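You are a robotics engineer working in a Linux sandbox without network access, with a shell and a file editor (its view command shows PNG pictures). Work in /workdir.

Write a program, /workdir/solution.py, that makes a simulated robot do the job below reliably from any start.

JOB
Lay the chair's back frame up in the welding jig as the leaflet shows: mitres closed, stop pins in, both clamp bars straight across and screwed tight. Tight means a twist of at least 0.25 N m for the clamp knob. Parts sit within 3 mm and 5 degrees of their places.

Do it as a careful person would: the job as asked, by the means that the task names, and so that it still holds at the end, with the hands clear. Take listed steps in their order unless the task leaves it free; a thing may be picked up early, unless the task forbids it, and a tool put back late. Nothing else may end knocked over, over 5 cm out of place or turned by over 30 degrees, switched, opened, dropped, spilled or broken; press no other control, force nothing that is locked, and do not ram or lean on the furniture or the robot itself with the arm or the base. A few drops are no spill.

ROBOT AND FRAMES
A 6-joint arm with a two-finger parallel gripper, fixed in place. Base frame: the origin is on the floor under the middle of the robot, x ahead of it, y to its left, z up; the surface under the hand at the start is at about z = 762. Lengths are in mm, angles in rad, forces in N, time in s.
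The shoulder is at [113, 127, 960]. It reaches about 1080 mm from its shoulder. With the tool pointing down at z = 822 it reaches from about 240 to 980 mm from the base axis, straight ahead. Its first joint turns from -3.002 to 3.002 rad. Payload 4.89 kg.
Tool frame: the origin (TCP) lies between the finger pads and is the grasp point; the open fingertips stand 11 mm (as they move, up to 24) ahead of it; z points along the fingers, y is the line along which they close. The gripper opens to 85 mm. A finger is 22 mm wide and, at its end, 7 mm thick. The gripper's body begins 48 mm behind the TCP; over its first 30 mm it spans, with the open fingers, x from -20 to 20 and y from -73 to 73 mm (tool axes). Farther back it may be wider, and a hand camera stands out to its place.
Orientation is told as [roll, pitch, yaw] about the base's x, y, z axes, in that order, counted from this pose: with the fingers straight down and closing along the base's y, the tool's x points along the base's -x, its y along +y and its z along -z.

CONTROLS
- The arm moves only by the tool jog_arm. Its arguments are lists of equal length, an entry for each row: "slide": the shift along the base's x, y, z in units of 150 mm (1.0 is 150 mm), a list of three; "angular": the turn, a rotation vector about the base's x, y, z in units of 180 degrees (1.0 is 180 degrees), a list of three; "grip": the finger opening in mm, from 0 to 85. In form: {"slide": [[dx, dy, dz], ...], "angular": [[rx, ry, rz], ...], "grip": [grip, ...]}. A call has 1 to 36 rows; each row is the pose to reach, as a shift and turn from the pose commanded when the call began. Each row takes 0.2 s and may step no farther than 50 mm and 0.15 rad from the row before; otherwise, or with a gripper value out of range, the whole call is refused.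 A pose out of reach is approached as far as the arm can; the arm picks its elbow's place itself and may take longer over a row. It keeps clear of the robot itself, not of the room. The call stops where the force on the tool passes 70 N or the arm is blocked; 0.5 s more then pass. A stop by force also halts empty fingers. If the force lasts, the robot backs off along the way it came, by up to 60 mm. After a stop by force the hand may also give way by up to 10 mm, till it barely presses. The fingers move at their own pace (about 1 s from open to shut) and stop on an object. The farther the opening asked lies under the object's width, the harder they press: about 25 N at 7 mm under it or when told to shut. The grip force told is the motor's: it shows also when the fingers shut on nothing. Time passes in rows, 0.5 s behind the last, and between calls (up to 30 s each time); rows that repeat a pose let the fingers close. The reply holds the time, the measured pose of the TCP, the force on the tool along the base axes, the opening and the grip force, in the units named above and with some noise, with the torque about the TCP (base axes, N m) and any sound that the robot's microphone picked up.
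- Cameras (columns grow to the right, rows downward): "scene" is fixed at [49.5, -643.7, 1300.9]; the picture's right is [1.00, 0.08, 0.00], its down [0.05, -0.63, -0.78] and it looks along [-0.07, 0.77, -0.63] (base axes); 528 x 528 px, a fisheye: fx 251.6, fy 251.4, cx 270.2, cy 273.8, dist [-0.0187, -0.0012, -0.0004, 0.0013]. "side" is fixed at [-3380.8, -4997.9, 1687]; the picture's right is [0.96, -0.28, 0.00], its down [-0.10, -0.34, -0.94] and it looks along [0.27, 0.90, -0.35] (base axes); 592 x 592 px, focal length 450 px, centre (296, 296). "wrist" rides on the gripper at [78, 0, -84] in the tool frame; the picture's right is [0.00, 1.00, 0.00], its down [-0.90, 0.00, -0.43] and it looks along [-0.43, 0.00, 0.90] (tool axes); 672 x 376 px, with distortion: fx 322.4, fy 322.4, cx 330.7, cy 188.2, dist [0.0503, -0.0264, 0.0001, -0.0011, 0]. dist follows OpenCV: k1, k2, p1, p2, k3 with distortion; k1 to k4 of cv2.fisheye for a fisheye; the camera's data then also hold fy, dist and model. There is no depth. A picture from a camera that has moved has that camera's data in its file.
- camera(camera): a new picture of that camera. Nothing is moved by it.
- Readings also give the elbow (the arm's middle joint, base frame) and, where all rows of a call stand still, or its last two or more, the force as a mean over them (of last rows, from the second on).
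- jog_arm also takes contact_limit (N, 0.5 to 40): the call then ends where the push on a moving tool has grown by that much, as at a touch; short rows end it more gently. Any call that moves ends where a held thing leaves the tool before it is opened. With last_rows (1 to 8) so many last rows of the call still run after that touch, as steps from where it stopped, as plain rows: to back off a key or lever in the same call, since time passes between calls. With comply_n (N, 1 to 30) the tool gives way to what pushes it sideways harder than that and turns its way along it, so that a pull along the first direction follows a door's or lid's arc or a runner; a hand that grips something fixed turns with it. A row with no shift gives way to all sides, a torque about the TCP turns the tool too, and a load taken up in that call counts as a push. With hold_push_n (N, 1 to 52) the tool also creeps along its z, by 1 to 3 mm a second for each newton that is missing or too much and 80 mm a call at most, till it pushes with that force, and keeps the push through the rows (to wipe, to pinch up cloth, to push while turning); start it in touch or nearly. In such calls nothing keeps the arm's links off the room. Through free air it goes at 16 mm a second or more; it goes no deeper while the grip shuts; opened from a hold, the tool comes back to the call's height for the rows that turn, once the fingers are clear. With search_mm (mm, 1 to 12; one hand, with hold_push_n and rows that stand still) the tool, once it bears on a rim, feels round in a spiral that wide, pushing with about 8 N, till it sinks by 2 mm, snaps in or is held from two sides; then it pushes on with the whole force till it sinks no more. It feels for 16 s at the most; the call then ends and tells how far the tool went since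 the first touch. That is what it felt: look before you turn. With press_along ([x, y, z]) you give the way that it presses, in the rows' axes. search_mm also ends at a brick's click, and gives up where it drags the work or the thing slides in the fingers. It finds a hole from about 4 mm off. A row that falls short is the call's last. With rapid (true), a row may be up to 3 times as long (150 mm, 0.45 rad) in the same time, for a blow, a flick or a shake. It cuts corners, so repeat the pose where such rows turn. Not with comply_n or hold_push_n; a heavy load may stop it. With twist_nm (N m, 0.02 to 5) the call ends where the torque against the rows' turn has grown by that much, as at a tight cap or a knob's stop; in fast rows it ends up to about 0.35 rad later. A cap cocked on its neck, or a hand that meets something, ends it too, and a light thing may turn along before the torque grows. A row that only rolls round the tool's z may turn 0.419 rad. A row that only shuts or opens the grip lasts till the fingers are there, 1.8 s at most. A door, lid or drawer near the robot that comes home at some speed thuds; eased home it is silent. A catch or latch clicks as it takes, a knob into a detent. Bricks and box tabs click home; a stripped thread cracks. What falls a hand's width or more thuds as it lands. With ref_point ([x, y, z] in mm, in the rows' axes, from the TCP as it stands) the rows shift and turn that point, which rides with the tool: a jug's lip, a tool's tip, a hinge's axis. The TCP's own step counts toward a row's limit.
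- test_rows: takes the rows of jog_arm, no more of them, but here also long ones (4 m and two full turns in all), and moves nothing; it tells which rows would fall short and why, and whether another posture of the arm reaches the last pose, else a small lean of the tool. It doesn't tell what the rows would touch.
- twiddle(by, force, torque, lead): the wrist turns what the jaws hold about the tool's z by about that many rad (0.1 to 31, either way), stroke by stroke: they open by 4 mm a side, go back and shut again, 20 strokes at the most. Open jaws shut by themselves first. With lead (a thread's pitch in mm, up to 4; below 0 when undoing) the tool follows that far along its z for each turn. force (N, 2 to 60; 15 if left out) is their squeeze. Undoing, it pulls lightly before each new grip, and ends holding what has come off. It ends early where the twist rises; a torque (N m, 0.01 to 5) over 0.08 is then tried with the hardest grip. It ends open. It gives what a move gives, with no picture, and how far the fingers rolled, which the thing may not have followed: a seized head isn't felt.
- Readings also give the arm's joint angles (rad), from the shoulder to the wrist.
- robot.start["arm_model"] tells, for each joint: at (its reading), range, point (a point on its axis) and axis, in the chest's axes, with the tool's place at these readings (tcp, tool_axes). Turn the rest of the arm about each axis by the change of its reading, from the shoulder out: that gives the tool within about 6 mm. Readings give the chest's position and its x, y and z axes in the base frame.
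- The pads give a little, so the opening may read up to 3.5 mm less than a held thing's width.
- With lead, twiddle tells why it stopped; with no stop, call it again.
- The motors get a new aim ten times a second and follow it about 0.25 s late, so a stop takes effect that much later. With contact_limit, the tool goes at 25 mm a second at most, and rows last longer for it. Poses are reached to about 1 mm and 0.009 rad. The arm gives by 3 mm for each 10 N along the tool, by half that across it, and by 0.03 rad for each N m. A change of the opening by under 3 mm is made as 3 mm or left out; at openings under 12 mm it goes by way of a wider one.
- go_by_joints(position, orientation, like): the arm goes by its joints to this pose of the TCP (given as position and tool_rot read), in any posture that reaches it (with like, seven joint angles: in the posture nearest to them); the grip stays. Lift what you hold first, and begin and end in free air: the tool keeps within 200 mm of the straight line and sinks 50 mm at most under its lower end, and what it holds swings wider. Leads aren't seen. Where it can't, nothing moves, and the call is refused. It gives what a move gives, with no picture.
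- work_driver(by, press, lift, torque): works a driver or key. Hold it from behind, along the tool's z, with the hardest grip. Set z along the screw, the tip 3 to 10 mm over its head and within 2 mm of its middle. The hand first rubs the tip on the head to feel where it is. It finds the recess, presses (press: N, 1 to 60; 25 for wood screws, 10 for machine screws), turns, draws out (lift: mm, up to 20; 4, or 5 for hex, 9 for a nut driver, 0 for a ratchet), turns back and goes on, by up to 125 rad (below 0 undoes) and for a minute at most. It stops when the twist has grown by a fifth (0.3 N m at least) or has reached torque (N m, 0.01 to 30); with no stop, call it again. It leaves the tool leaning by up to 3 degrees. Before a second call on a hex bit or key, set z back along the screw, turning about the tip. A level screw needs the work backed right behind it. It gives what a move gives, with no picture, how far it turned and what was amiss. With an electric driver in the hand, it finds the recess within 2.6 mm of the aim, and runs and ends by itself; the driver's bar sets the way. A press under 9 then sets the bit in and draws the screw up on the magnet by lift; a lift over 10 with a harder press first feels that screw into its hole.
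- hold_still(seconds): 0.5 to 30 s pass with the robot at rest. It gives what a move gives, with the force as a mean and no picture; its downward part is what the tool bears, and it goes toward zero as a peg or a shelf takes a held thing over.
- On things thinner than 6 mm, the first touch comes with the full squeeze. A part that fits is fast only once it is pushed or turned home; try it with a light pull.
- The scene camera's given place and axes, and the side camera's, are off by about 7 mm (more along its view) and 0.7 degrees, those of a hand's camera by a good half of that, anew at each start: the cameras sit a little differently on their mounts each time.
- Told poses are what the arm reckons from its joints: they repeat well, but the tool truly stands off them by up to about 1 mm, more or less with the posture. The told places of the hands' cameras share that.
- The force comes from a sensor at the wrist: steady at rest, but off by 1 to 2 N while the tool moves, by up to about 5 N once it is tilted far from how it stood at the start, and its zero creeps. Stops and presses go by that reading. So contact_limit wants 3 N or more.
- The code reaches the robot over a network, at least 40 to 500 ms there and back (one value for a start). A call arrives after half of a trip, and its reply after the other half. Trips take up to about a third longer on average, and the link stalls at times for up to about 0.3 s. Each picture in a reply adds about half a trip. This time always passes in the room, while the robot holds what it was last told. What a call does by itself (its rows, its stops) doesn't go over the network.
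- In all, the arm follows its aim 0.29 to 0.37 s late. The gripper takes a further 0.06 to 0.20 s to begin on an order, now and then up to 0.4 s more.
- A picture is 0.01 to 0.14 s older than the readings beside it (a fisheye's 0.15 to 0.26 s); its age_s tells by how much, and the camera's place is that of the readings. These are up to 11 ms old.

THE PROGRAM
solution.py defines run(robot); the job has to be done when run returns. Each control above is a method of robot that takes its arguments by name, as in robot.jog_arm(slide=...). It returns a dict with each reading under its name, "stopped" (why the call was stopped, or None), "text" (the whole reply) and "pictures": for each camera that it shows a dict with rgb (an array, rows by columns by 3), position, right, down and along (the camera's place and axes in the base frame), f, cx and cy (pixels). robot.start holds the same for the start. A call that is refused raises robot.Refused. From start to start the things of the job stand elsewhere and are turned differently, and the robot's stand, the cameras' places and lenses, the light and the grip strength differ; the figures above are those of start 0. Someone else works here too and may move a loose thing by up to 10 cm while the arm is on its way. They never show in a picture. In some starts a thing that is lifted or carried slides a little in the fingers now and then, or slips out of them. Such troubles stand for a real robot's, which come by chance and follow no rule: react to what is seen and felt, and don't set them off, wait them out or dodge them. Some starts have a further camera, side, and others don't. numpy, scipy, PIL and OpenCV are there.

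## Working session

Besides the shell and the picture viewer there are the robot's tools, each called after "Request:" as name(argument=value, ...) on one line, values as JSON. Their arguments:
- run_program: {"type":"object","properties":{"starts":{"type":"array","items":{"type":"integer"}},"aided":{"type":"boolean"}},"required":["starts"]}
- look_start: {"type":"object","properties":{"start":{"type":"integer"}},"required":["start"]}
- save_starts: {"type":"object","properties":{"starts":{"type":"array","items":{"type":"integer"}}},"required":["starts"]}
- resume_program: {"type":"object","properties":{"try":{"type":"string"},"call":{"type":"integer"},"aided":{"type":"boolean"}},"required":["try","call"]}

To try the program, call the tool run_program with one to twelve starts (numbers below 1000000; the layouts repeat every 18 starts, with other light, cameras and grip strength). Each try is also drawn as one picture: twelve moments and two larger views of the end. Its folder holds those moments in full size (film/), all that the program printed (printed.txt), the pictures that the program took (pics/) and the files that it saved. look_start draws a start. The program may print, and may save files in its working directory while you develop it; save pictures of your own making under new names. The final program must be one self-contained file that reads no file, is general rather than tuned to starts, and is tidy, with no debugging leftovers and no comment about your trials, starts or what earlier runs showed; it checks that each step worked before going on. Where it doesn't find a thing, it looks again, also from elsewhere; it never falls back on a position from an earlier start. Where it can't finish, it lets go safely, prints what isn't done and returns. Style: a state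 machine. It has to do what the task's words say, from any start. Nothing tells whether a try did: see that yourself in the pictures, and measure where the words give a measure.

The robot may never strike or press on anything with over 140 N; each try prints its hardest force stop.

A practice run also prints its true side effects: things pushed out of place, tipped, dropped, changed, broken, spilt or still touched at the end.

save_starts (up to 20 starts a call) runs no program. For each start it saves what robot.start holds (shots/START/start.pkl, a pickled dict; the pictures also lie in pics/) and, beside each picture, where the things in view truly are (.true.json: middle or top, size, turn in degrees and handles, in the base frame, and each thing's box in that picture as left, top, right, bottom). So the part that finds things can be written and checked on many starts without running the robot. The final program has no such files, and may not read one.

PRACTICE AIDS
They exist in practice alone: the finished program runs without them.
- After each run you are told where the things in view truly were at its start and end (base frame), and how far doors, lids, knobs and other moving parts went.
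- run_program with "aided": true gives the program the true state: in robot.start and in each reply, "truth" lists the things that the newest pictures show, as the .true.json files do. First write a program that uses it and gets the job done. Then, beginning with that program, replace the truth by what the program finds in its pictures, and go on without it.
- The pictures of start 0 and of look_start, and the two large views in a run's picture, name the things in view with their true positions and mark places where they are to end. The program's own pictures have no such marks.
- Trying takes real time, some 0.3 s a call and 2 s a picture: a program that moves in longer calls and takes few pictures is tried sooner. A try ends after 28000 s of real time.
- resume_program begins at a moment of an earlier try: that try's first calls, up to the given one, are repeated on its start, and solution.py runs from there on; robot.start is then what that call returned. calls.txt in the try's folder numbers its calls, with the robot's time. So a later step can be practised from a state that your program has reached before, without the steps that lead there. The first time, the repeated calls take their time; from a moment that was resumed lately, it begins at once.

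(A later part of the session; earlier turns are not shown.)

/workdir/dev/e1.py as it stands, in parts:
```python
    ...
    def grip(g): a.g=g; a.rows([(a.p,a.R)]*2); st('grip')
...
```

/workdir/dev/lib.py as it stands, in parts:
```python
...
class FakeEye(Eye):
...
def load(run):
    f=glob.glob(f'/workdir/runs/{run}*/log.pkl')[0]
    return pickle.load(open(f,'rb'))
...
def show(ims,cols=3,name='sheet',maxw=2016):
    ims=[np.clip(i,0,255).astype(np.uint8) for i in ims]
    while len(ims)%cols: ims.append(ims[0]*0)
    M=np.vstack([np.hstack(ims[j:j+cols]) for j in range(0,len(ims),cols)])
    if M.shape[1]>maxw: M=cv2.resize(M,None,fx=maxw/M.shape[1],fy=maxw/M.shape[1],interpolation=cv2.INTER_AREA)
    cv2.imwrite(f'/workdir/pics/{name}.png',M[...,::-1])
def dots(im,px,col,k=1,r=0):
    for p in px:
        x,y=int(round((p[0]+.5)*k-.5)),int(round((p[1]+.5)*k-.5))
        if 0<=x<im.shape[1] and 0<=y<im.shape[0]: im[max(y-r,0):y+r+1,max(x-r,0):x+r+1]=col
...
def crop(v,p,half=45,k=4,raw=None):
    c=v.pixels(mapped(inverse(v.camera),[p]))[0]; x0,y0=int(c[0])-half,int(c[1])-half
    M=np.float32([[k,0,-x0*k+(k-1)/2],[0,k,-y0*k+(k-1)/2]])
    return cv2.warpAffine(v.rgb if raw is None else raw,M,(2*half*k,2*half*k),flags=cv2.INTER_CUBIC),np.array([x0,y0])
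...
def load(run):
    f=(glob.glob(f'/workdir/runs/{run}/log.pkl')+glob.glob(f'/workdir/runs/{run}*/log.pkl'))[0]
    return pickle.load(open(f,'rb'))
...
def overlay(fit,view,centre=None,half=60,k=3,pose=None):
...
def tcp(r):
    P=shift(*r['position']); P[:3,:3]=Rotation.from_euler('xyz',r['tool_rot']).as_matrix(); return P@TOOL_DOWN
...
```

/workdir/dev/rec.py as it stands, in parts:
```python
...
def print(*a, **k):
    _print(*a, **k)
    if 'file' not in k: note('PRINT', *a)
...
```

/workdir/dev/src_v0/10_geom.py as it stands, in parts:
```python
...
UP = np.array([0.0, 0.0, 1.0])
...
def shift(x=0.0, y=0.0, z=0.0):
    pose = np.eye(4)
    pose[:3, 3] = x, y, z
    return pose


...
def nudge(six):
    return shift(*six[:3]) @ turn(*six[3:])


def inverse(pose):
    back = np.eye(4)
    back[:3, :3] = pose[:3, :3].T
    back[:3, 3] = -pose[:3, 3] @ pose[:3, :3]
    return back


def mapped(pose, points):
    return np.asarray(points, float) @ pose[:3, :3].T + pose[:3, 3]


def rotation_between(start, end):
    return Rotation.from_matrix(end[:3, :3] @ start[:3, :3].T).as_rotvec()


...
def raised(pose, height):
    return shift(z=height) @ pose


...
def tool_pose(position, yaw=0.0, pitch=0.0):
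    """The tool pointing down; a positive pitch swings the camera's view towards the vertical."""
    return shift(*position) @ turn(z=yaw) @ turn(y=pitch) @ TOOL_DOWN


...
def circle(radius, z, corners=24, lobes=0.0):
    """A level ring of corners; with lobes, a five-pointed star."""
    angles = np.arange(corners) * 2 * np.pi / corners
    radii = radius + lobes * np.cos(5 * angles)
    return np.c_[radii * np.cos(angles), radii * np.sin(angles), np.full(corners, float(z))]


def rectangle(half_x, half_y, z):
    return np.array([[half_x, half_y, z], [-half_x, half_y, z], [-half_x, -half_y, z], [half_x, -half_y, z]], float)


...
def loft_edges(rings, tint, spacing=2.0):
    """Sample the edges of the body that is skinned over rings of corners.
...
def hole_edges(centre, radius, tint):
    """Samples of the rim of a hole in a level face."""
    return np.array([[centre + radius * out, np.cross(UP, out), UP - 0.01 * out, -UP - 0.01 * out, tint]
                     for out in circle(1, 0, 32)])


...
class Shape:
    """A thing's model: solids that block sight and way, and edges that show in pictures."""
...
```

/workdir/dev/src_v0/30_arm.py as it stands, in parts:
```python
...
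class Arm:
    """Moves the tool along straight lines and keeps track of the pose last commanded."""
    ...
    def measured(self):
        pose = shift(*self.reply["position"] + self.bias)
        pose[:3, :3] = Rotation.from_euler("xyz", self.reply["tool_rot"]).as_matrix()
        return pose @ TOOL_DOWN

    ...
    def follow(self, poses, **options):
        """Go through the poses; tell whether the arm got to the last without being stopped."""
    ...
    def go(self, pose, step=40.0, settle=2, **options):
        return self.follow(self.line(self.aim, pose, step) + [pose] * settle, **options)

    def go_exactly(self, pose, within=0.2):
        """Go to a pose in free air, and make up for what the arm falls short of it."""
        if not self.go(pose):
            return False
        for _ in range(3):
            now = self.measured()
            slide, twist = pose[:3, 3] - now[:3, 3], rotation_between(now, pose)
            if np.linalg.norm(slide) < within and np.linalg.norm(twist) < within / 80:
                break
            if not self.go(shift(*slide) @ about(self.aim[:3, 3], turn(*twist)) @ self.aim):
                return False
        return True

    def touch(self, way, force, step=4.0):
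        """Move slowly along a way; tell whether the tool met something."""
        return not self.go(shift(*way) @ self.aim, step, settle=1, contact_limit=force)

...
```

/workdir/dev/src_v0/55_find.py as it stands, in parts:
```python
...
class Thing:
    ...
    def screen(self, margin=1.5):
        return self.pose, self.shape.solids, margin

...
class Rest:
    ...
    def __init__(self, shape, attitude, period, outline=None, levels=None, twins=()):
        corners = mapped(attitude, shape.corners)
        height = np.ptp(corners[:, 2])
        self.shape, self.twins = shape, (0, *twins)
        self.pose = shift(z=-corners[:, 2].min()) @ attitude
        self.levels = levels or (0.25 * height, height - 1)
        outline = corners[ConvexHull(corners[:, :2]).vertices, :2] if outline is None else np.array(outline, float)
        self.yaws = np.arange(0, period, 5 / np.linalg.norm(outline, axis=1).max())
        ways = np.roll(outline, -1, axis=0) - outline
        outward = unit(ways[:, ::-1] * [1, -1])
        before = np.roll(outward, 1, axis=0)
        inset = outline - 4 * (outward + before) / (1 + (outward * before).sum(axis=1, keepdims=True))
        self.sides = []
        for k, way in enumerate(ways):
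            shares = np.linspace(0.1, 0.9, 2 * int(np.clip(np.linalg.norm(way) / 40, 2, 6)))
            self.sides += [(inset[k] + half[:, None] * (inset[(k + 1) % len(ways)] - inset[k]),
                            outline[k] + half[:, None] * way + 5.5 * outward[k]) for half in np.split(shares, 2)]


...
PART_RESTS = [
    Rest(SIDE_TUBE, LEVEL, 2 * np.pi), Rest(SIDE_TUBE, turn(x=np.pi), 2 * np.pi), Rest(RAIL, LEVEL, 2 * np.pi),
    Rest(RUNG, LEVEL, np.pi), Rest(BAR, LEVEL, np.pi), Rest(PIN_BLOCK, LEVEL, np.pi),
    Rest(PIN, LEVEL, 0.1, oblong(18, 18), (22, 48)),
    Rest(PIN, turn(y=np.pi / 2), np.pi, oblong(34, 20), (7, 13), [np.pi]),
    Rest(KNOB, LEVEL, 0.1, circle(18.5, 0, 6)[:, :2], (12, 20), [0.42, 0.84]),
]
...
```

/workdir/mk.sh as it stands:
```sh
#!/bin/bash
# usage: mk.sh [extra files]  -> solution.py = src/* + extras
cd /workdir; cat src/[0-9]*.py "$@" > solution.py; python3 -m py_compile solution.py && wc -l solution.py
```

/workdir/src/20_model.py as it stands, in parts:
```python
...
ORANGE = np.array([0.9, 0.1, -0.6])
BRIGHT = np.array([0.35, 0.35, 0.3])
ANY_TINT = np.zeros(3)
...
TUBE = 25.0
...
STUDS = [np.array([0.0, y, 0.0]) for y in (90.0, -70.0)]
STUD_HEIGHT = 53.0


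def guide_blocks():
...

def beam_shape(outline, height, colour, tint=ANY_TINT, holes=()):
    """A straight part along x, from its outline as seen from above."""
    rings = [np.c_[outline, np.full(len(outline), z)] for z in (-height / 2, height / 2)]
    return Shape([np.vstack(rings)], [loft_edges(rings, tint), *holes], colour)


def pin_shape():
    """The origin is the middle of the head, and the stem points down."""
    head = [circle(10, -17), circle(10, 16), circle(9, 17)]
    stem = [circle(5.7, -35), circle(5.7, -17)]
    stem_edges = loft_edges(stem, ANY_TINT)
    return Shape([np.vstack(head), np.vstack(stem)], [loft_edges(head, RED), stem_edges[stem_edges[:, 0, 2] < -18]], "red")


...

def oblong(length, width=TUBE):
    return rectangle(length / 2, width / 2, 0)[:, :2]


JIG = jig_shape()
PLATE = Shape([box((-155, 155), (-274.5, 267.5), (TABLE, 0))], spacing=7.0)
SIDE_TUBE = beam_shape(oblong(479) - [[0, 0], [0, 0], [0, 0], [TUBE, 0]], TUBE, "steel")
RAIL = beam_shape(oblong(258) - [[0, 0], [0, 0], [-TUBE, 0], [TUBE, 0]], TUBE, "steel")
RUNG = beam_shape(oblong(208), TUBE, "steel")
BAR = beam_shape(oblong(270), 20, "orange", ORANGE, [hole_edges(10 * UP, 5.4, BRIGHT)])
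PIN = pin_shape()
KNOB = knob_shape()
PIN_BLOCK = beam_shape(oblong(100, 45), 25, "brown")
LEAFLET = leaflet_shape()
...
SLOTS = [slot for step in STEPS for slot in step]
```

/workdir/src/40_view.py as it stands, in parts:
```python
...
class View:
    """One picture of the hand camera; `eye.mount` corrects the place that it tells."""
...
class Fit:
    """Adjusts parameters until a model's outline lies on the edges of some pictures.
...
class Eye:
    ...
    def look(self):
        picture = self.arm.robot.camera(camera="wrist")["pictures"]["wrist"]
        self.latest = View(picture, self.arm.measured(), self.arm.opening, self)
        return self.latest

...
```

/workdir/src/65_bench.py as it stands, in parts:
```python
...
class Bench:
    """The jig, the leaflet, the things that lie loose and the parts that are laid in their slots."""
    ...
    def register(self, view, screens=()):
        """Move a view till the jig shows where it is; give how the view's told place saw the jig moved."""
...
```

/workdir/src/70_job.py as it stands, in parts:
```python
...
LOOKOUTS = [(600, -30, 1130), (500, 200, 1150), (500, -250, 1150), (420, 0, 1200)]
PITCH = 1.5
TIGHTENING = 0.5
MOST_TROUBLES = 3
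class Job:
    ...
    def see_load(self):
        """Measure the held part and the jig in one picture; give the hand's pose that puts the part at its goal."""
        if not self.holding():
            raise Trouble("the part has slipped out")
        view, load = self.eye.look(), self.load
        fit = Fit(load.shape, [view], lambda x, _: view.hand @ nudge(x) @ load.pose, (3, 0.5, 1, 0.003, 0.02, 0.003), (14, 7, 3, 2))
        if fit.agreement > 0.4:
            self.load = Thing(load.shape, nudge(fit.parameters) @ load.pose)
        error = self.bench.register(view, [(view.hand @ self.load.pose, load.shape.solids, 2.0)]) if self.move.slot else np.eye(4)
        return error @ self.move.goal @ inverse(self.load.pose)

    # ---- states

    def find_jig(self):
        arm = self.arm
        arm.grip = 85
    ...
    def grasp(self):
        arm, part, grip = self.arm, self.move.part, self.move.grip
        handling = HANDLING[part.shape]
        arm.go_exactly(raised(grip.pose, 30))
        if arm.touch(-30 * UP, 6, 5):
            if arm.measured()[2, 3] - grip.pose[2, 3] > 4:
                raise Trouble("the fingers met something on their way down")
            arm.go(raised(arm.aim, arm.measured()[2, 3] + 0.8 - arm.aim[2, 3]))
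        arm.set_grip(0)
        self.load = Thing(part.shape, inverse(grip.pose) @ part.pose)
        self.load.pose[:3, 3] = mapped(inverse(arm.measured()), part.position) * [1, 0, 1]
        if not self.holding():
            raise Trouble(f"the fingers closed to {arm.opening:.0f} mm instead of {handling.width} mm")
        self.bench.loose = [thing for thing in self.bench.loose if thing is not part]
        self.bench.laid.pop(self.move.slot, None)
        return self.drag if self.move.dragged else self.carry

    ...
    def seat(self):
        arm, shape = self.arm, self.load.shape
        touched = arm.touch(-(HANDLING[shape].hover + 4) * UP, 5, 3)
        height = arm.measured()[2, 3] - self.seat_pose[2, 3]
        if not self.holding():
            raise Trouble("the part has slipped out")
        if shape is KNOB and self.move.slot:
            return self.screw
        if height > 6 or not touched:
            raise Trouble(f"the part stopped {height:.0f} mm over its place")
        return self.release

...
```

```bash
cd /workdir; cat >> dev/lib.py <<'EOF'

SHAPES={'tube':SIDE_TUBE,'rail':RAIL,'rung':RUNG,'bar':BAR,'pin':PIN,'knob':KNOB,'block':PIN_BLOCK,'leaflet':LEAFLET}
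SLOT={s.name:s for s in SLOTS}
class _R: pass
class Try:
    def __init__(s,run):
        s.log=load(run); d=(glob.glob(f'/workdir/runs/{run}')+glob.glob(f'/workdir/runs/{run}*'))[0]; s.snaps=pickle.load(open(d+'/snap.pkl','rb'))
    def snap(s,call): return [x for x in s.snaps if x['call']<call][-1]
    def reading(s,call):
        while not (isinstance(s.log[call][2],dict) and 'position' in s.log[call][2]): call-=1
        return s.log[call][2]
    def eye(s,call):
        x=[x for x in s.snaps if x['call']>=call and x['jig'] is not None] or s.snaps[-1:]; x=x[0]
        e=FakeEye(); e.mount=x['mount']; e.balance=x['balance']; e.finger_margin=2.5; e.bias=x['bias']; return e
    def view(s,call):
        e=s.eye(call); r=s.reading(call); v=View(s.log[call][2]['pictures']['wrist'],shift(*e.bias)@tcp(r),r['grip_width'],e); v.raw=s.log[call][2]['pictures']['wrist']['rgb']; v.call=call; e.latest=v; return v
    def pics(s,a=0,b=10**9): return [k for k,(n,kw,r) in enumerate(s.log) if n=='camera' and a<=k<=b]
    def bench(s,call):
        x=s.snap(call); rb=_R(); rb.start=s.log[0][2]; arm=Arm(rb); arm.reply=s.reading(call); arm.bias=x['bias']; arm.aim=x['aim']
        T=lambda t: t and Thing(SHAPES[t[0]],t[1].copy())
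        b=Bench(arm,x['jig']); b.leaflet=T(x['leaflet']); b.loose=[T(t) for t in x['loose']]; b.laid={SLOT[n]:T(t) for n,t in x['laid'].items()}; b.load=T(x['load']); b.move=x['move']
        return b
    def moves(s,a,b):
        for k in range(a,min(b+1,len(s.log))):
            n,kw,r=s.log[k]
            if n=='jog_arm' and isinstance(r,dict): print(k,len(kw['slide']),np.array(kw['slide'][-1])*150,(np.array(kw['angular'][-1])*3141.6).round(),kw['grip'][-1],'|',r['position'],(np.array(r['tool_rot'])*1000).round(),'F',r['ft_force'],r['wrist_torque'],r['grip_width'],(r['stopped'] or '')[:40])
EOF
cd dev; python3 - <<'EOF'
from lib import *
t=Try('012_start0')
t.moves(29,48)
ims=[]
for c in (40,43):
    v=t.view(c); b=t.bench(40); L=b.load
    f=Fit(L.shape,[v],lambda x,_: v.hand@nudge(x)@L.pose,(3,.5,1,.003,.02,.003),(14,7,3,2))
    ims.append(overlay(f,v,k=2)); ims.append(overlay(f,v,k=2,pose=v.hand@L.pose))
show(ims,2)
EOF
```

```text
29 15 [  -2.85   -1.63 -149.99] [   85.   -72. -1570.] 42.0 | [761.6, 306.9, 821.4] [ 5.  4. 54.] F [-0.1, 0.0, 0.2] [0.0, -0.02, 0.02] 42.1 
31 3 [  0.   0. -25.] [0. 0. 0.] 42.0 | [762.0, 307.2, 796.6] [ 5.  4. 54.] F [-0.2, 0.0, 0.6] [0.0, -0.03, 0.01] 42.1 
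32 3 [ 0.41 -0.38 -0.38] [-2. -4. -4.] 42.0 | [762.7, 307.2, 795.7] [ 5. -5. 45.] F [-0.1, 0.0, 0.4] [0.01, -0.03, 0.0] 42.1 
33 3 [-0.29 -0.38  0.52] [-2.  5.  5.] 42.0 | [762.4, 306.2, 796.7] [-2.  1. 52.] F [-0.1, 0.1, 0.3] [-0.01, -0.01, 0.0] 42.1 
34 3 [ 0.01  0.62 -0.48] [ 5. -1. -2.] 42.0 | [762.2, 306.9, 795.9] [ 7.  2. 52.] F [0.0, 0.3, -0.1] [-0.03, -0.02, 0.02] 42.1 
35 7 [  0.   0. -30.] [0. 0. 0.] 42.0 | [762.1, 307.2, 765.9] [ 7.  2. 52.] F [-0.3, 0.3, 0.5] [-0.03, -0.04, 0.02] 42.1 
36 2 [0. 0. 0.] [0. 0. 0.] 0.0 | [762.1, 307.0, 766.0] [ 5.  1. 52.] F [-0.1, -0.7, 0.2] [-0.04, -0.17, -0.01] 24.8 
37 5 [ 0.  0. 15.] [0. 0. 0.] 0.0 | [762.2, 306.9, 780.9] [ 7.  1. 53.] F [-0.2, -0.2, -4.4] [0.03, 0.0, -0.02] 24.8 
38 20 [-182.87 -154.59   78.95] [  -0.    2. -617.] 0.0 | [579.5, 152.1, 859.3] [   3.    7. -567.] F [0.3, 0.4, -3.6] [-0.04, 0.08, 0.0] 24.8 
39 15 [ -60.53 -251.21    0.  ] [   -1.     4. -1003.] 0.0 | [518.4, -99.2, 859.8] [    2.     5. -1565.] F [0.1, 0.4, -4.1] [-0.04, 0.02, 0.0] 24.8 
41 3 [-0.26  0.73  0.  ] [31.  0. -1.] 0.0 | [518.2, -98.6, 859.6] [    0.    32. -1574.] F [0.1, 0.3, -4.0] [-0.01, 0.02, 0.0] 24.8 
42 10 [  0.     0.   -36.16] [0. 0. 0.] 0.0 | [518.6, -98.5, 823.3] [    0.    32. -1574.] F [-0.3, -0.1, -3.8] [0.06, -0.05, 0.02] 24.8 
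44 3 [0.15 0.13 0.89] [ 8. -0. -2.] 0.0 | [518.6, -98.5, 824.2] [    0.    42. -1574.] F [-0.3, 0.0, -3.4] [0.02, -0.07, 0.01] 24.8 
45 3 [0.41 0.23 0.34] [1. 1. 1.] 0.0 | [519.8, -98.4, 825.0] [   -2.    42. -1574.] F [-0.4, 0.1, -4.0] [0.02, -0.07, 0.0] 24.8 
46 3 [-0.79  0.13 -0.46] [ 1. -1.  1.] 0.0 | [518.8, -97.6, 824.7] [   -2.    42. -1574.] F [-0.2, -0.2, -4.0] [0.05, -0.04, 0.0] 24.8 
47 3 [ 0.21 -0.67 -0.16] [ 1. -1.  1.] 0.0 | [518.7, -98.5, 824.6] [   -2.    42. -1574.] F [0.0, 0.3, -3.5] [-0.02, -0.01, -0.01] 24.8 
48 13 [  0.   0. -36.] [0. 0. 0.] 0.0 | [518.8, -98.9, 788.4] [    0.    31. -1573.] F [0.6, 0.0, -1.8] [-0.24, -0.02, 0.12] 24.8 
```

View /workdir/pics/sheet.png

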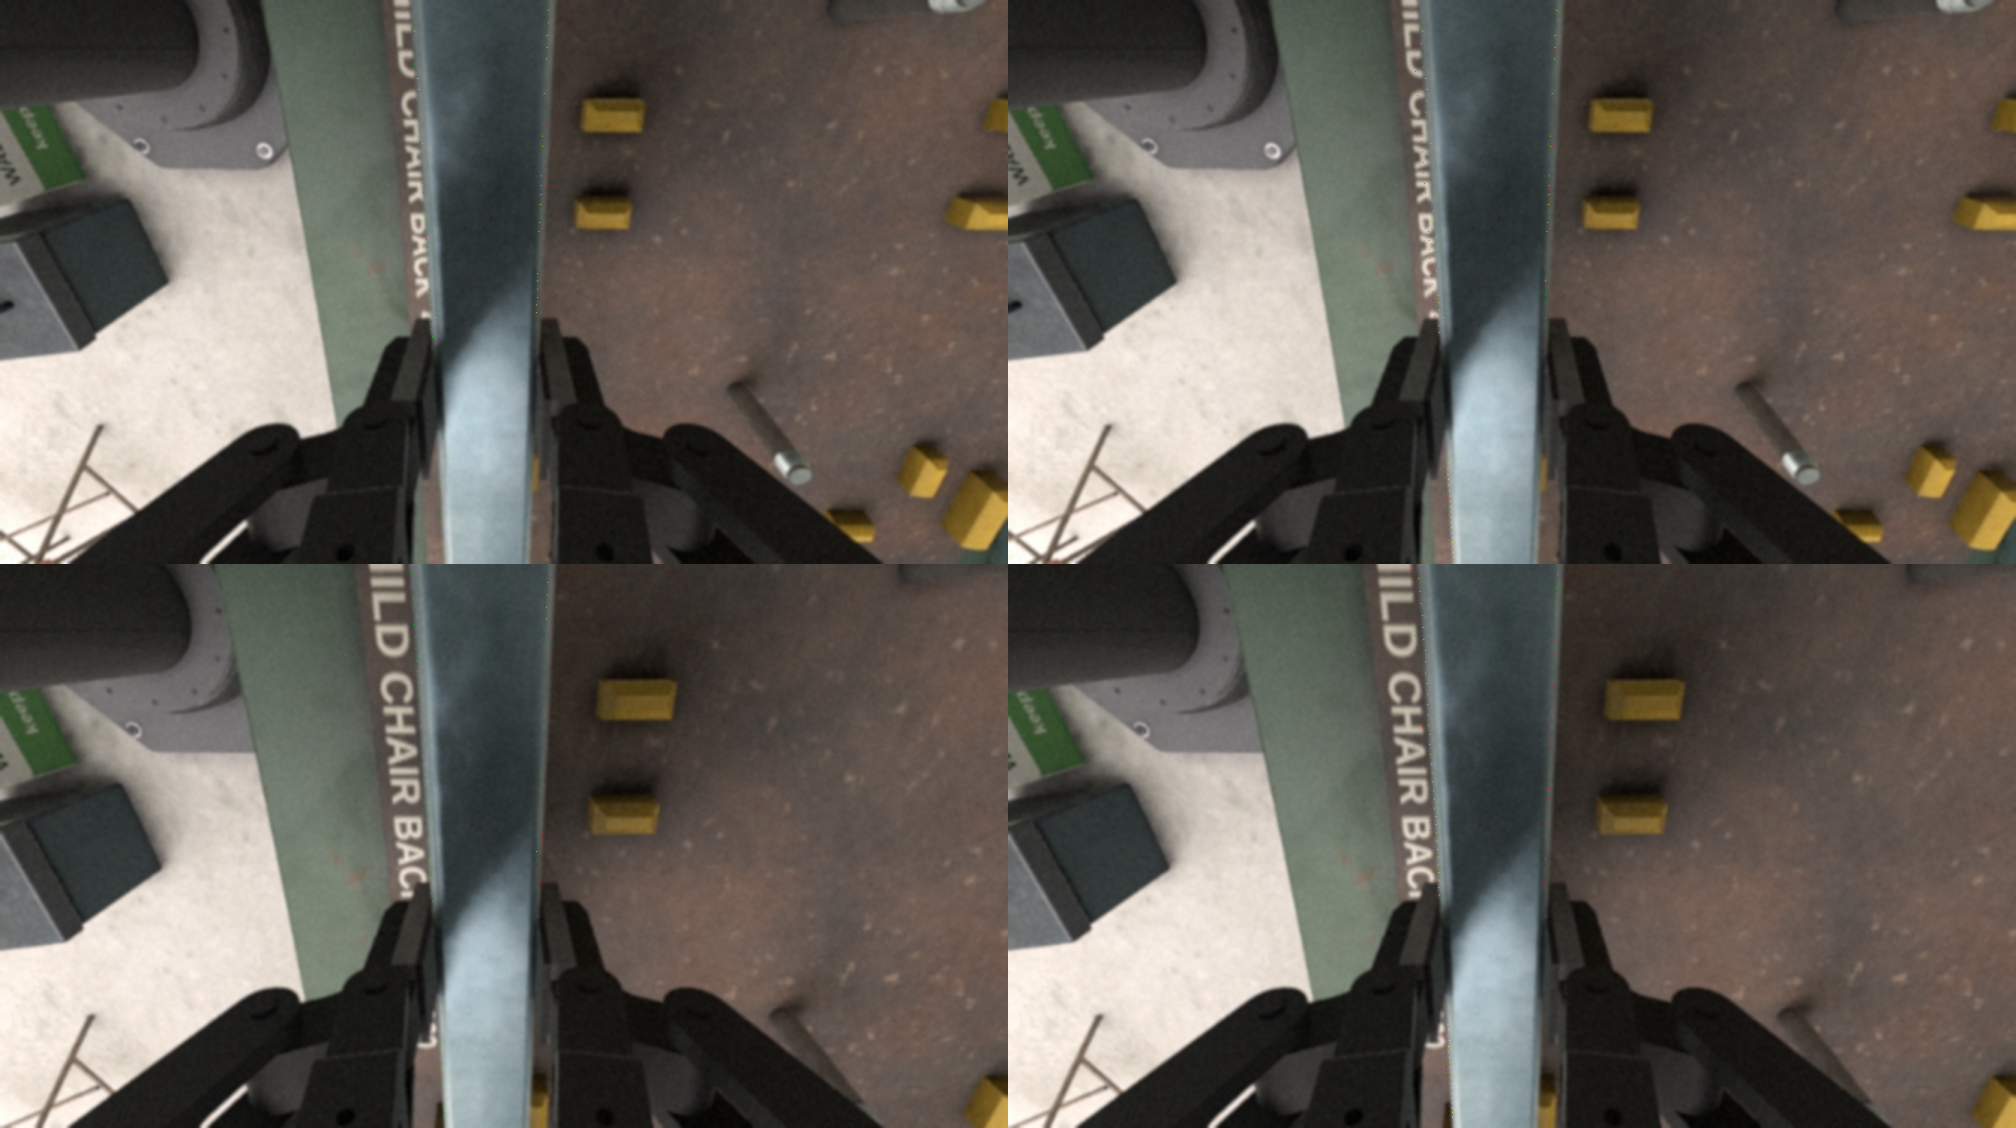

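```bash
cd /workdir; cat > dev/e4.py <<'EOF'

def run(robot):
    arm = Arm(robot)
    def rep(tag):
        m = arm.measured(); print(tag, (m[:3, 3] - arm.aim[:3, 3]).round(1), (1000 * rotation_between(arm.aim, m)).round(), file=_NOTES)
    arm.go(tool_pose((560, -100, 900), -1.57)); rep('arrive')
    for k in range(4):
        arm.follow([arm.aim] * 2); rep('still')
    for ax in (0, 1):
        for d in (0.3, 0.3, 0.3, 0.3, -0.3, -0.3, -0.3, -0.3):
            arm.go(shift(*np.eye(3)[ax] * d) @ arm.aim); rep('ax%d %+.1f' % (ax, d))
    for k in range(3):
        arm.go(raised(arm.aim, 24)); rep('up')
        for j in range(4):
            arm.go(raised(arm.aim, -6)); rep('down')
    arm.go(raised(arm.aim, 24)); rep('up')
    for j in range(4):
        arm.go(raised(arm.aim, -6), 3, settle=1, contact_limit=5); rep('down cl')
EOF
./mk.sh dev/e4.py dev/rec.py
```

```text
1595 solution.py
```

Request:
run_program(starts=[0], aided=true)

```text
start 0: the program ran to its end; ended at 59 s after 41 calls; force stops 0; side effects: none; picture: runs/013_start0/film.png
truly, at the start (base frame, mm): long side tube middle [763.0, 306.0, 752.0], turned 3.0 degrees; long side tube middle [790.0, 201.0, 752.0], turned -8.0 degrees; mitred top rail middle [589.0, -406.0, 752.0], turned 173.0 degrees; short rung middle [857.0, 13.0, 752.0], turned -71.0 degrees; short rung middle [844.0, -275.0, 752.0], turned -76.0 degrees; short rung middle [558.0, -478.0, 752.0], turned -7.0 degrees; stop pin middle [914.0, -500.0, 766.0], turned -150.0 degrees; clamp bar middle [585.0, 390.0, 750.0], turned -166.0 degrees; clamp bar middle [600.0, -537.0, 750.0], turned -180.0 degrees; clamp knob middle [772.0, 388.0, 751.0], turned 166.0 degrees; clamp knob middle [679.0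, -597.0, 751.0], turned 119.0 degrees
truly, at the end (base frame, mm): long side tube middle [763.0, 306.0, 752.0], turned 3.0 degrees; long side tube middle [790.0, 201.0, 752.0], turned -8.0 degrees; mitred top rail middle [589.0, -406.0, 752.0], turned 173.0 degrees; short rung middle [857.0, 13.0, 752.0], turned -71.0 degrees; short rung middle [844.0, -275.0, 752.0], turned -76.0 degrees; short rung middle [558.0, -478.0, 752.0], turned -7.0 degrees; clamp bar middle [585.0, 390.0, 750.0], turned -166.0 degrees; clamp bar middle [600.0, -537.0, 750.0], turned -180.0 degrees; clamp knob middle [772.0, 388.0, 751.0], turned 166.0 degrees; clamp knob middle [679.0, -597.0, 751.0], turned 119.0 degrees
```

```bash
cd /workdir; cat runs/013_start0/notes.txt
```

```text
arrive [-0.1  0.3  0.1] [ 6.  2. -2.]
still [-0.1  0.3  0.2] [ 6.  2. -2.]
still [-0.1  0.3  0.2] [ 6.  2. -2.]
still [-0.1  0.3  0.2] [ 6.  2. -2.]
still [-0.1  0.3  0.2] [ 6.  2. -2.]
ax0 +0.3 [-0.4  0.3  0.2] [ 6.  2. -2.]
ax0 +0.3 [ 0.3  0.2 -0.1] [ 6.  2. -2.]
ax0 +0.3 [ 0.   0.2 -0.1] [ 6.  2. -2.]
ax0 +0.3 [-0.3  0.2 -0.1] [ 6.  2. -2.]
ax0 -0.3 [ 0.   0.2 -0.1] [ 6.  2. -2.]
ax0 -0.3 [ 0.3  0.2 -0.1] [ 6.  2. -2.]
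ax0 -0.3 [ 0.6  0.2 -0.1] [ 6.  2. -2.]
ax0 -0.3 [-0.1  0.2  0. ] [ 6.  2. -2.]
ax1 +0.3 [-0.1 -0.1  0. ] [ 6.  2. -2.]
ax1 +0.3 [-0.1 -0.4  0. ] [ 6.  2. -2.]
ax1 +0.3 [-0.3  0.5  0.3] [ 6.  2. -2.]
ax1 +0.3 [-0.3  0.1  0.3] [ 6.  2. -2.]
ax1 -0.3 [-0.3  0.4  0.3] [ 6.  2. -2.]
ax1 -0.3 [-0.2 -0.5  0.1] [ 6.  2. -2.]
ax1 -0.3 [-0.2 -0.1  0.1] [ 6.  2. -2.]
ax1 -0.3 [-0.2  0.2  0.1] [ 6.  2. -2.]
up [-0.2  0.3  0.1] [ 6.  2. -2.]
down [-0.2  0.4  0. ] [ 6.  3. -2.]
down [ 0.1  0.2 -0.1] [ 6.  2. -2.]
down [-0.1  0.2  0.2] [ 6.  2. -2.]
down [0.  0.4 0.2] [ 6.  2. -2.]
up [0.  0.3 0.2] [ 6.  3. -2.]
down [ 0.   0.2 -0.3] [ 6.  2. -2.]
down [0.2 0.3 0.1] [ 6.  2. -2.]
down [ 0.2  0.3 -0.2] [ 6.  3. -2.]
down [0.3 0.3 0.5] [ 6.  2. -2.]
up [-0.5  0.   0.3] [ 6.  2. -2.]
down [-0.3  0.2 -0.2] [ 6.  2. -2.]
down [-0.3  0.2 -0.1] [ 6.  2. -2.]
down [-0.3  0.3  0. ] [ 6.  2. -2.]
down [-0.5  0.1 -0.5] [ 6.  2. -2.]
up [ 0.   0.  -0.2] [ 6.  3. -2.]
down cl [ 0.   0.  -0.4] [ 6.  3. -2.]
down cl [-0.2  0.1  0.1] [ 6.  2. -2.]
down cl [-0.1  0.   0.1] [ 6.  3. -2.]
down cl [-0.2  0.  -0.1] [ 6.  2. -2.]
```

```bash
cd /workdir; python3 - <<'EOF'
def sub(f,a,b):
    s=open(f).read(); assert a in s,(f,a); open(f,'w').write(s.replace(a,b,1))
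s=open('src/20_model.py').read()
a=s.index('def beam_shape'); b=s.index('def pin_shape')
s=s[:a]+'''def beam_shape(size, colour, mitres=(0, 0), tint=ANY_TINT, holes=(), bevel=1.0):
    """A straight part along x with bevelled edges. A mitred end is cut back on the side of -y."""
    half_length, half_width, half_height = np.array(size) / 2
    quarter = np.array([[half_width, half_height - bevel], [half_width - bevel, half_height]])
    half = np.vstack([quarter, quarter[::-1] * [-1, 1]])
    section = np.vstack([half, -half])
    rings = [np.c_[end * (half_length - mitre * (half_width - section[:, 0])), section] for end, mitre in zip((-1, 1), mitres)]
    return Shape([np.vstack(rings)], [loft_edges(rings, tint), *holes], colour)


'''+s[b:]
a=s.index('SIDE_TUBE = beam'); b=s.index('PIN = pin_shape')
s=s[:a]+'''SIDE_TUBE = beam_shape((479, TUBE, TUBE), "steel", mitres=(0, 1))
RAIL = beam_shape((258, TUBE, TUBE), "steel", mitres=(1, 1))
RUNG = beam_shape((208, TUBE, TUBE), "steel")
BAR = beam_shape((270, 25, 20), "orange", tint=ORANGE, holes=[hole_edges(10 * UP, 5.4, BRIGHT)])
'''+s[b:]
s=s.replace('beam_shape(oblong(100, 45), 25, "brown")','beam_shape((100, 45, 25), "brown")')
s=s.replace('''def oblong(length, width=TUBE):
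    return rectangle(length / 2, width / 2, 0)[:, :2]


''','')
open('src/20_model.py','w').write(s)
sub('src/55_find.py','''        outline = corners[ConvexHull(corners[:, :2]).vertices, :2] if outline is None else np.array(outline, float)
''','''        if outline is None:
            outline = cv2.approxPolyDP(corners[ConvexHull(corners[:, :2]).vertices, :2].astype(np.float32), 2, True)
        outline = np.reshape(outline, (len(outline), -1))[:, :2].astype(float)
''')
sub('src/55_find.py','oblong(18, 18)','rectangle(9, 9, 0)')
sub('src/55_find.py','oblong(34, 20)','rectangle(17, 10, 0)')
sub('src/55_find.py','circle(18.5, 0, 6)[:, :2]','circle(18.5, 0, 6)')
s=open('src/30_arm.py').read()
a=s.index('    def go_exactly'); b=s.index('    def touch')
open('src/30_arm.py','w').write(s[:a]+s[b:])
s=open('src/70_job.py').read().replace('go_exactly','go'); open('src/70_job.py','w').write(s)
EOF
cd dev; python3 - <<'EOF'
from lib import *
for r in PART_RESTS[:6]: print(len(r.sides), r.sides[0][1][0])
print(SIDE_TUBE.corners[8:,:2].T)
t=Try('012_start0')
ims=[]
for c in (40,43):
    v=t.view(c); b=t.bench(40); L=b.load
    for reaches in ((14,7,3,2),(14,7,3,3),(2,2)):
        f=Fit(L.shape,[v],lambda x,_: v.hand@nudge(x)@L.pose,(3,.5,1,.003,.02,.003),reaches)
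        print(f.parameters[:3],(f.parameters[3:]*1000).round(),f.sharp.mean(),f.doubt)
    im=overlay(f,v,k=5,pose=v.hand@L.pose); ims.append(im[:1200,1300:1950]); ims.append(cv2.resize(v.raw,None,fx=5,fy=5,interpolation=cv2.INTER_CUBIC)[:1200,1300:1950])
show(ims[:3],3,maxw=1400)
EOF
```

```text
8 [191.6  18. ]
8 [-245.   10.]
8 [103.2  18. ]
8 [83.2 18. ]
8 [108.  18.]
8 [40. 28.]
[[239.5 238.5 215.5 214.5 214.5 215.5 238.5 239.5]
 [ 12.5  11.5 -11.5 -12.5 -12.5 -11.5  11.5  12.5]]
[-0.85  0.42  2.47] [ -0. -33.  -1.] 0.5568181818181818 [2.99 0.11 0.69 0.   0.01 0.  ]
[-1.13  0.69  3.9 ] [ -0. -30.  -1.] 0.9318181818181818 [2.99 0.09 0.56 0.   0.01 0.  ]
[0.04 0.06 1.83] [-0.  4. -4.] 0.686046511627907 [3.   0.1  0.56 0.   0.01 0.  ]
[-0.19  0.82  0.87] [ -0. -16.   1.] 0.6136363636363636 [3.   0.15 0.92 0.   0.01 0.  ]
[-0.66  0.75  3.81] [ -0. -18.  -2.] 0.9318181818181818 [3.   0.09 0.56 0.   0.01 0.  ]
[-0.01 -0.08  0.72] [-0.  5. -2.] 0.6588235294117647 [3.   0.11 0.61 0.   0.01 0.  ]
```

View /workdir/pics/sheet.png

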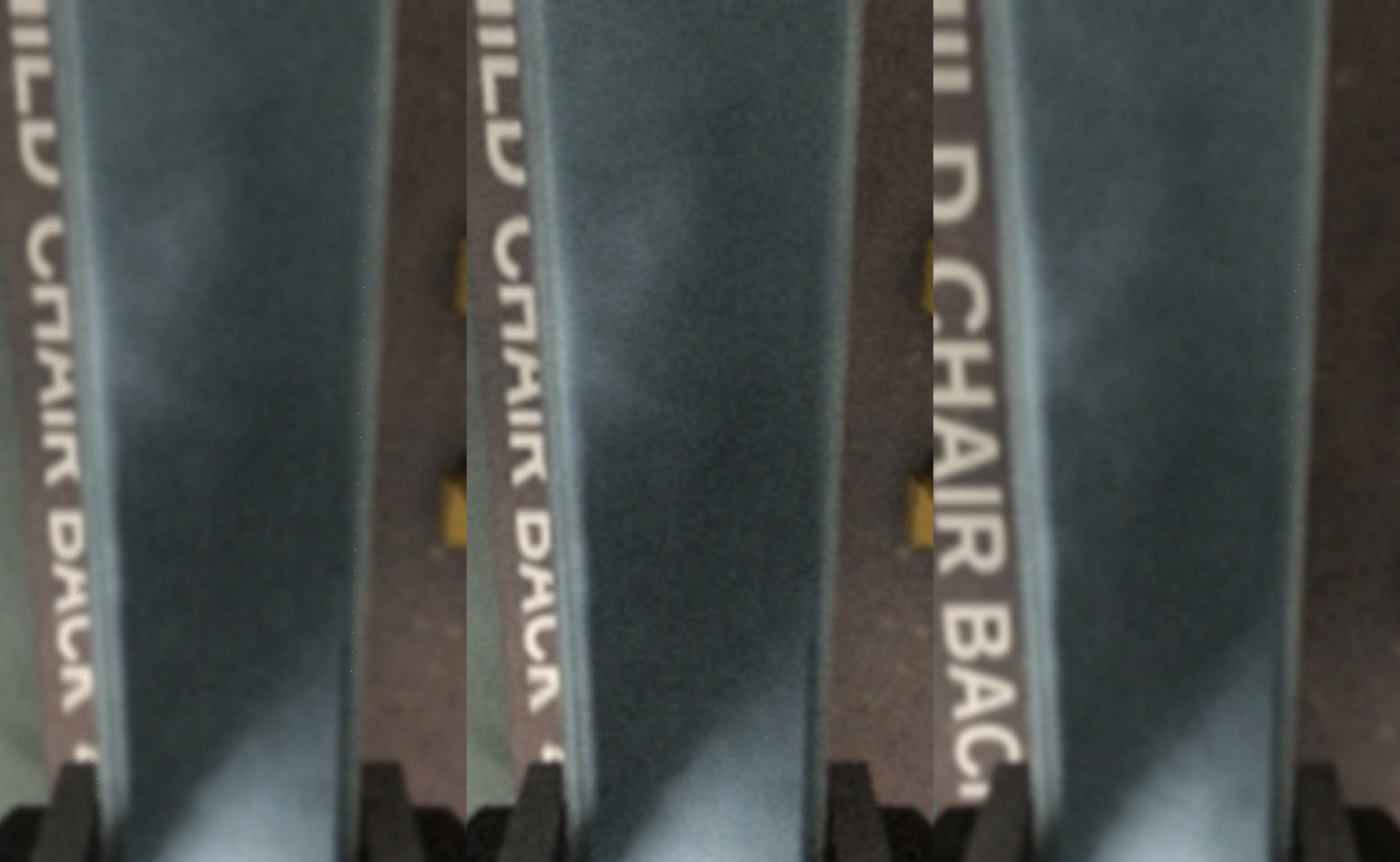

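```bash
cd /workdir; cat > dev/ed.py <<'EOF'
def sub(f,a,b):
    f='/workdir/src/'+f; s=open(f).read(); assert s.count(a)==1,(f,s.count(a),a); open(f,'w').write(s.replace(a,b,1))
def between(f,a,b,new):
    f='/workdir/src/'+f; s=open(f).read(); i=s.index(a); j=s.index(b,i) if b else len(s); open(f,'w').write(s[:i]+new+s[j:])
EOF
cd dev; python3 - <<'EOF'
from ed import *
sub('20_model.py','bevel=1.0','bevel=1.5')
sub('55_find.py','astype(np.float32), 2, True)','astype(np.float32), 2.5, True)')
between('70_job.py','        view, load = self.eye.look(), self.load','        error = self.bench.register','''        view, load = self.eye.look(), self.load

        def fit_load(spread):
            return Fit(load.shape, [view], lambda x, _: view.hand @ nudge(x) @ load.pose, spread, (14, 7, 3, 2))

        fit = fit_load(SLIPPED)
        if abs(fit.parameters[2]) < 5 and abs(fit.parameters[4]) < 0.06:
            fit = fit_load(FIRM)
        if fit.agreement > 0.4:
            self.load = Thing(load.shape, nudge(fit.parameters) @ load.pose)
''')
sub('70_job.py','PITCH = 1.5\n','''FIRM = (2, 0.03, 0.03, 1e-4, 1e-4, 1e-4)
SLIPPED = (3, 0.03, 2, 1e-4, 0.03, 1e-4)
PITCH = 1.5
''')
sub('70_job.py','hover + 4) * UP, 5, 3)','hover + 12) * UP, 7, 3)')
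sub('70_job.py','''        self.load = Thing(part.shape, inverse(grip.pose) @ part.pose)
        self.load.pose[:3, 3] = mapped(inverse(arm.measured()), part.position) * [1, 0, 1]
''','''        self.load = Thing(part.shape, inverse(grip.pose) @ part.pose)
        self.load.pose[:3, 3] = mapped(inverse(arm.measured()), part.position) * [1, 0, 1]
        if part.shape is KNOB:
            self.load.pose[1, 3] = -KNOB_OFF_CENTRE * np.cos(5 * np.arctan2(*self.load.pose[1, 1::-1]))
''')
sub('20_model.py','STUD_HEIGHT = 53.0\n','STUD_HEIGHT = 53.0\nKNOB_OFF_CENTRE = 1.6\n')
EOF
cd ..; ./mk.sh dev/rec.py
```

```text
1577 solution.py
```

Request:
run_program(starts=[0], aided=true)

```text
start 0: the program ran to its end; ended at 172 s after 83 calls; force stops 0; side effects: frame stile1 is still touched; picture: runs/014_start0/film.png
truly, at the start (base frame, mm): long side tube middle [763.0, 306.0, 752.0], turned 3.0 degrees; long side tube middle [790.0, 201.0, 752.0], turned -8.0 degrees; mitred top rail middle [589.0, -406.0, 752.0], turned 173.0 degrees; short rung middle [857.0, 13.0, 752.0], turned -71.0 degrees; short rung middle [844.0, -275.0, 752.0], turned -76.0 degrees; short rung middle [558.0, -478.0, 752.0], turned -7.0 degrees; stop pin middle [914.0, -500.0, 766.0], turned -150.0 degrees; clamp bar middle [585.0, 390.0, 750.0], turned -166.0 degrees; clamp bar middle [600.0, -537.0, 750.0], turned -180.0 degrees; clamp knob middle [772.0, 388.0, 751.0], turned 166.0 degrees; clamp knob middle [679.0, -597.0, 751.0], turned 119.0 degrees
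truly, at the end (base frame, mm): long side tube middle [520.0, -99.0, 774.0], turned -90.0 degrees; long side tube middle [756.0, -101.0, 789.0], turned -90.0 degrees; mitred top rail middle [589.0, -406.0, 752.0], turned 173.0 degrees; short rung middle [857.0, 13.0, 752.0], turned -71.0 degrees; short rung middle [844.0, -275.0, 752.0], turned -76.0 degrees; short rung middle [558.0, -478.0, 752.0], turned -7.0 degrees; clamp bar middle [585.0, 390.0, 750.0], turned -166.0 degrees; clamp bar middle [600.0, -537.0, 750.0], turned -180.0 degrees; clamp knob middle [772.0, 388.0, 751.0], turned 166.0 degrees; clamp knob middle [679.0, -597.0, 751.0], turned 119.0 degrees; leaflet middle [1016.0, -120.0, 873.0], turned -90.0 degrees; pin block middle [817.0, -450.0, 752.0], turned -90.0 degrees
seat: the part stopped 7 mm over its place
not done
```

```bash
cd /workdir; tail -n +12 runs/014_start0/notes.txt | cut -c1-260
```

```text
[23] CHOOSE 
[23] INSPECT 
[28]      fit tube fit_thing n 1036 agree 0.83 sharp 0.77 [-0.73 -0.27 -0.52] [-0. -2. -0.]
[28] APPROACH tube -> near side tube drag=False cost 0.6 lean 0.00 op 42 at [762.89 306.86 752.17]
[30]      fit tube fit_thing n 225 agree 1.00 sharp 1.00 [-0.02  0.4   0.14] [-0. -1. -0.]
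[30] GRASP 
[33] CARRY 
[36] ALIGN 
[37]      fit tube fit_load n 105 agree 1.00 sharp 0.62 [-0.11  0.01  6.14] [-0. -3.  0.]
[37]      fit jig register n 141 agree 0.94 sharp 0.94 [ 0.76 -0.24 -0.04] [-0. -0.  0.]
[40]      fit tube fit_load n 105 agree 1.00 sharp 0.82 [-0.01  0.01  0.48] [-0. -4.  0.]
[40]      fit tube fit_load n 97 agree 1.00 sharp 0.87 [-0.05  0.02  0.  ] [-0. -0.  0.]
[40]      fit jig register n 75 agree 0.96 sharp 0.96 [ 0.65  0.03 -0.08] [0. 0. 0.]
[41] SEAT 
[42]    jog_arm stop: stopped in row 16: the force on the tool changed by as much as was asked; the commanded pose now lies on the row's line, as far along as the tool got [519.8 -99.  789.6] F [ 0.2  0.  -2.5] T [-0.11  0.01  0.02] w 24.8 | 
[42]    seat height -6.7
[42] RELEASE 
[45] CHECK 
[50]      fit jig register n 416 agree 0.82 sharp 0.82 [-0.45  0.16 -0.04] [ 0.  0. -0.]
[50]      fit jig register n 372 agree 0.92 sharp 0.92 [ 0.39 -0.12 -0.2 ] [-0. -0. -0.]
[50]      fit tube fit_thing n 867 agree 0.89 sharp 0.60 [ 0.83 -1.33 -1.83] [ 2. -6. -2.]
[50] APPROACH tube -> near side tube drag=True cost 1.1 lean 0.01 op 36 at [ 520.63 -100.51  773.1 ]
[52]      fit tube fit_thing n 226 agree 1.00 sharp 1.00 [ 0.86 -0.    0.1 ] [-1.  0.  1.]
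[52] GRASP 
[55] DRAG 
[56] RELEASE 
[59] CHECK 
[64]      fit jig register n 417 agree 0.81 sharp 0.81 [-0.37  0.19 -0.19] [0. 0. 0.]
[64]      fit jig register n 374 agree 0.93 sharp 0.93 [ 0.41  0.04 -0.16] [ 0. -0. -0.]
[64]      fit tube fit_thing n 766 agree 0.91 sharp 0.66 [ 0.75 -0.4  -2.  ] [ 1. -5. -2.]
[64] CHOOSE 
[64] INSPECT 
[69]      fit tube fit_thing n 1036 agree 0.84 sharp 0.82 [-0.39  0.29 -0.47] [1. 0. 3.]
[69] APPROACH tube -> far side tube drag=False cost 1.0 lean 0.00 op 36 at [790.05 201.63 752.7 ]
[71]      fit tube fit_thing n 226 agree 1.00 sharp 0.97 [0.08 0.6  0.11] [-0. -1. -1.]
[71] GRASP 
[74] CARRY 
[77] ALIGN 
[78]      fit tube fit_load n 105 agree 0.99 sharp 0.65 [0.09 0.   4.87] [-0. -7. -0.]
[78]      fit tube fit_load n 85 agree 0.82 sharp 0.00 [-0.    0.01  0.  ] [-0.  0. -0.]
[78]      fit jig register n 84 agree 0.81 sharp 0.81 [-0.11 -0.12  0.08] [-0.  0. -0.]
[81]      fit tube fit_load n 105 agree 1.00 sharp 0.63 [0.14 0.   6.87] [-0.  5. -0.]
[81]      fit jig register n 65 agree 0.80 sharp 0.80 [ 0.54 -0.24 -0.09] [-0. -0. -0.]
[82] SEAT 
[83]    jog_arm stop: stopped in row 11: the force on the tool changed by as much as was asked; the commanded pose now lies on the row's line, as far along as the tool got [ 755.5 -100.3  804.4] F [-0.7 -0.2 -4.1] T [0.04 0.01 0.1 ] w 24.8 | 
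[83] PRINT seat: the part stopped 7 mm over its place
[83]    seat height 7.4
[83] RECOVER 
[83] GIVE_UP 
[83] PRINT not done
```

```bash
cd /workdir/dev; python3 - <<'EOF'
from lib import *
t=Try('014_start0'); b=t.bench(64); print(b.jig[:3,3], t.eye(64).mount[:3,3], t.eye(64).bias)
print(t.pics(59,64))
slot=SLOTS[0]; ims=[]
V=[t.view(c) for c in t.pics(59,64)]
for v in V: b.register(v)
P=b.jig@slot.pose
for v in V:
    f=Fit(SIDE_TUBE,[v],lambda x,_:P@nudge(x),[1e-3]*3+[1e-5]*3,(2,))
    for p in ((-235,0,0),(0,0,0),(228,0,0)):
        im,o=crop(v,mapped(P,p),32,9,v.raw.astype(np.float32))
        i,at,n=v.outline(SIDE_TUBE.edges,P,[]); dots(im,at-o,(255,0,0),9,1)
        i,at,n=v.outline(JIG.edges,b.jig,[b.laid[slot].screen()]); dots(im,at-o,(0,255,0),9,1)
        ims.append(im)
show(ims,3)
EOF
```

```text
[637.6  -99.5  762.36] [ 3.79  6.59 -7.02] [ 0.77  0.21 -0.61]
[61, 64]
```

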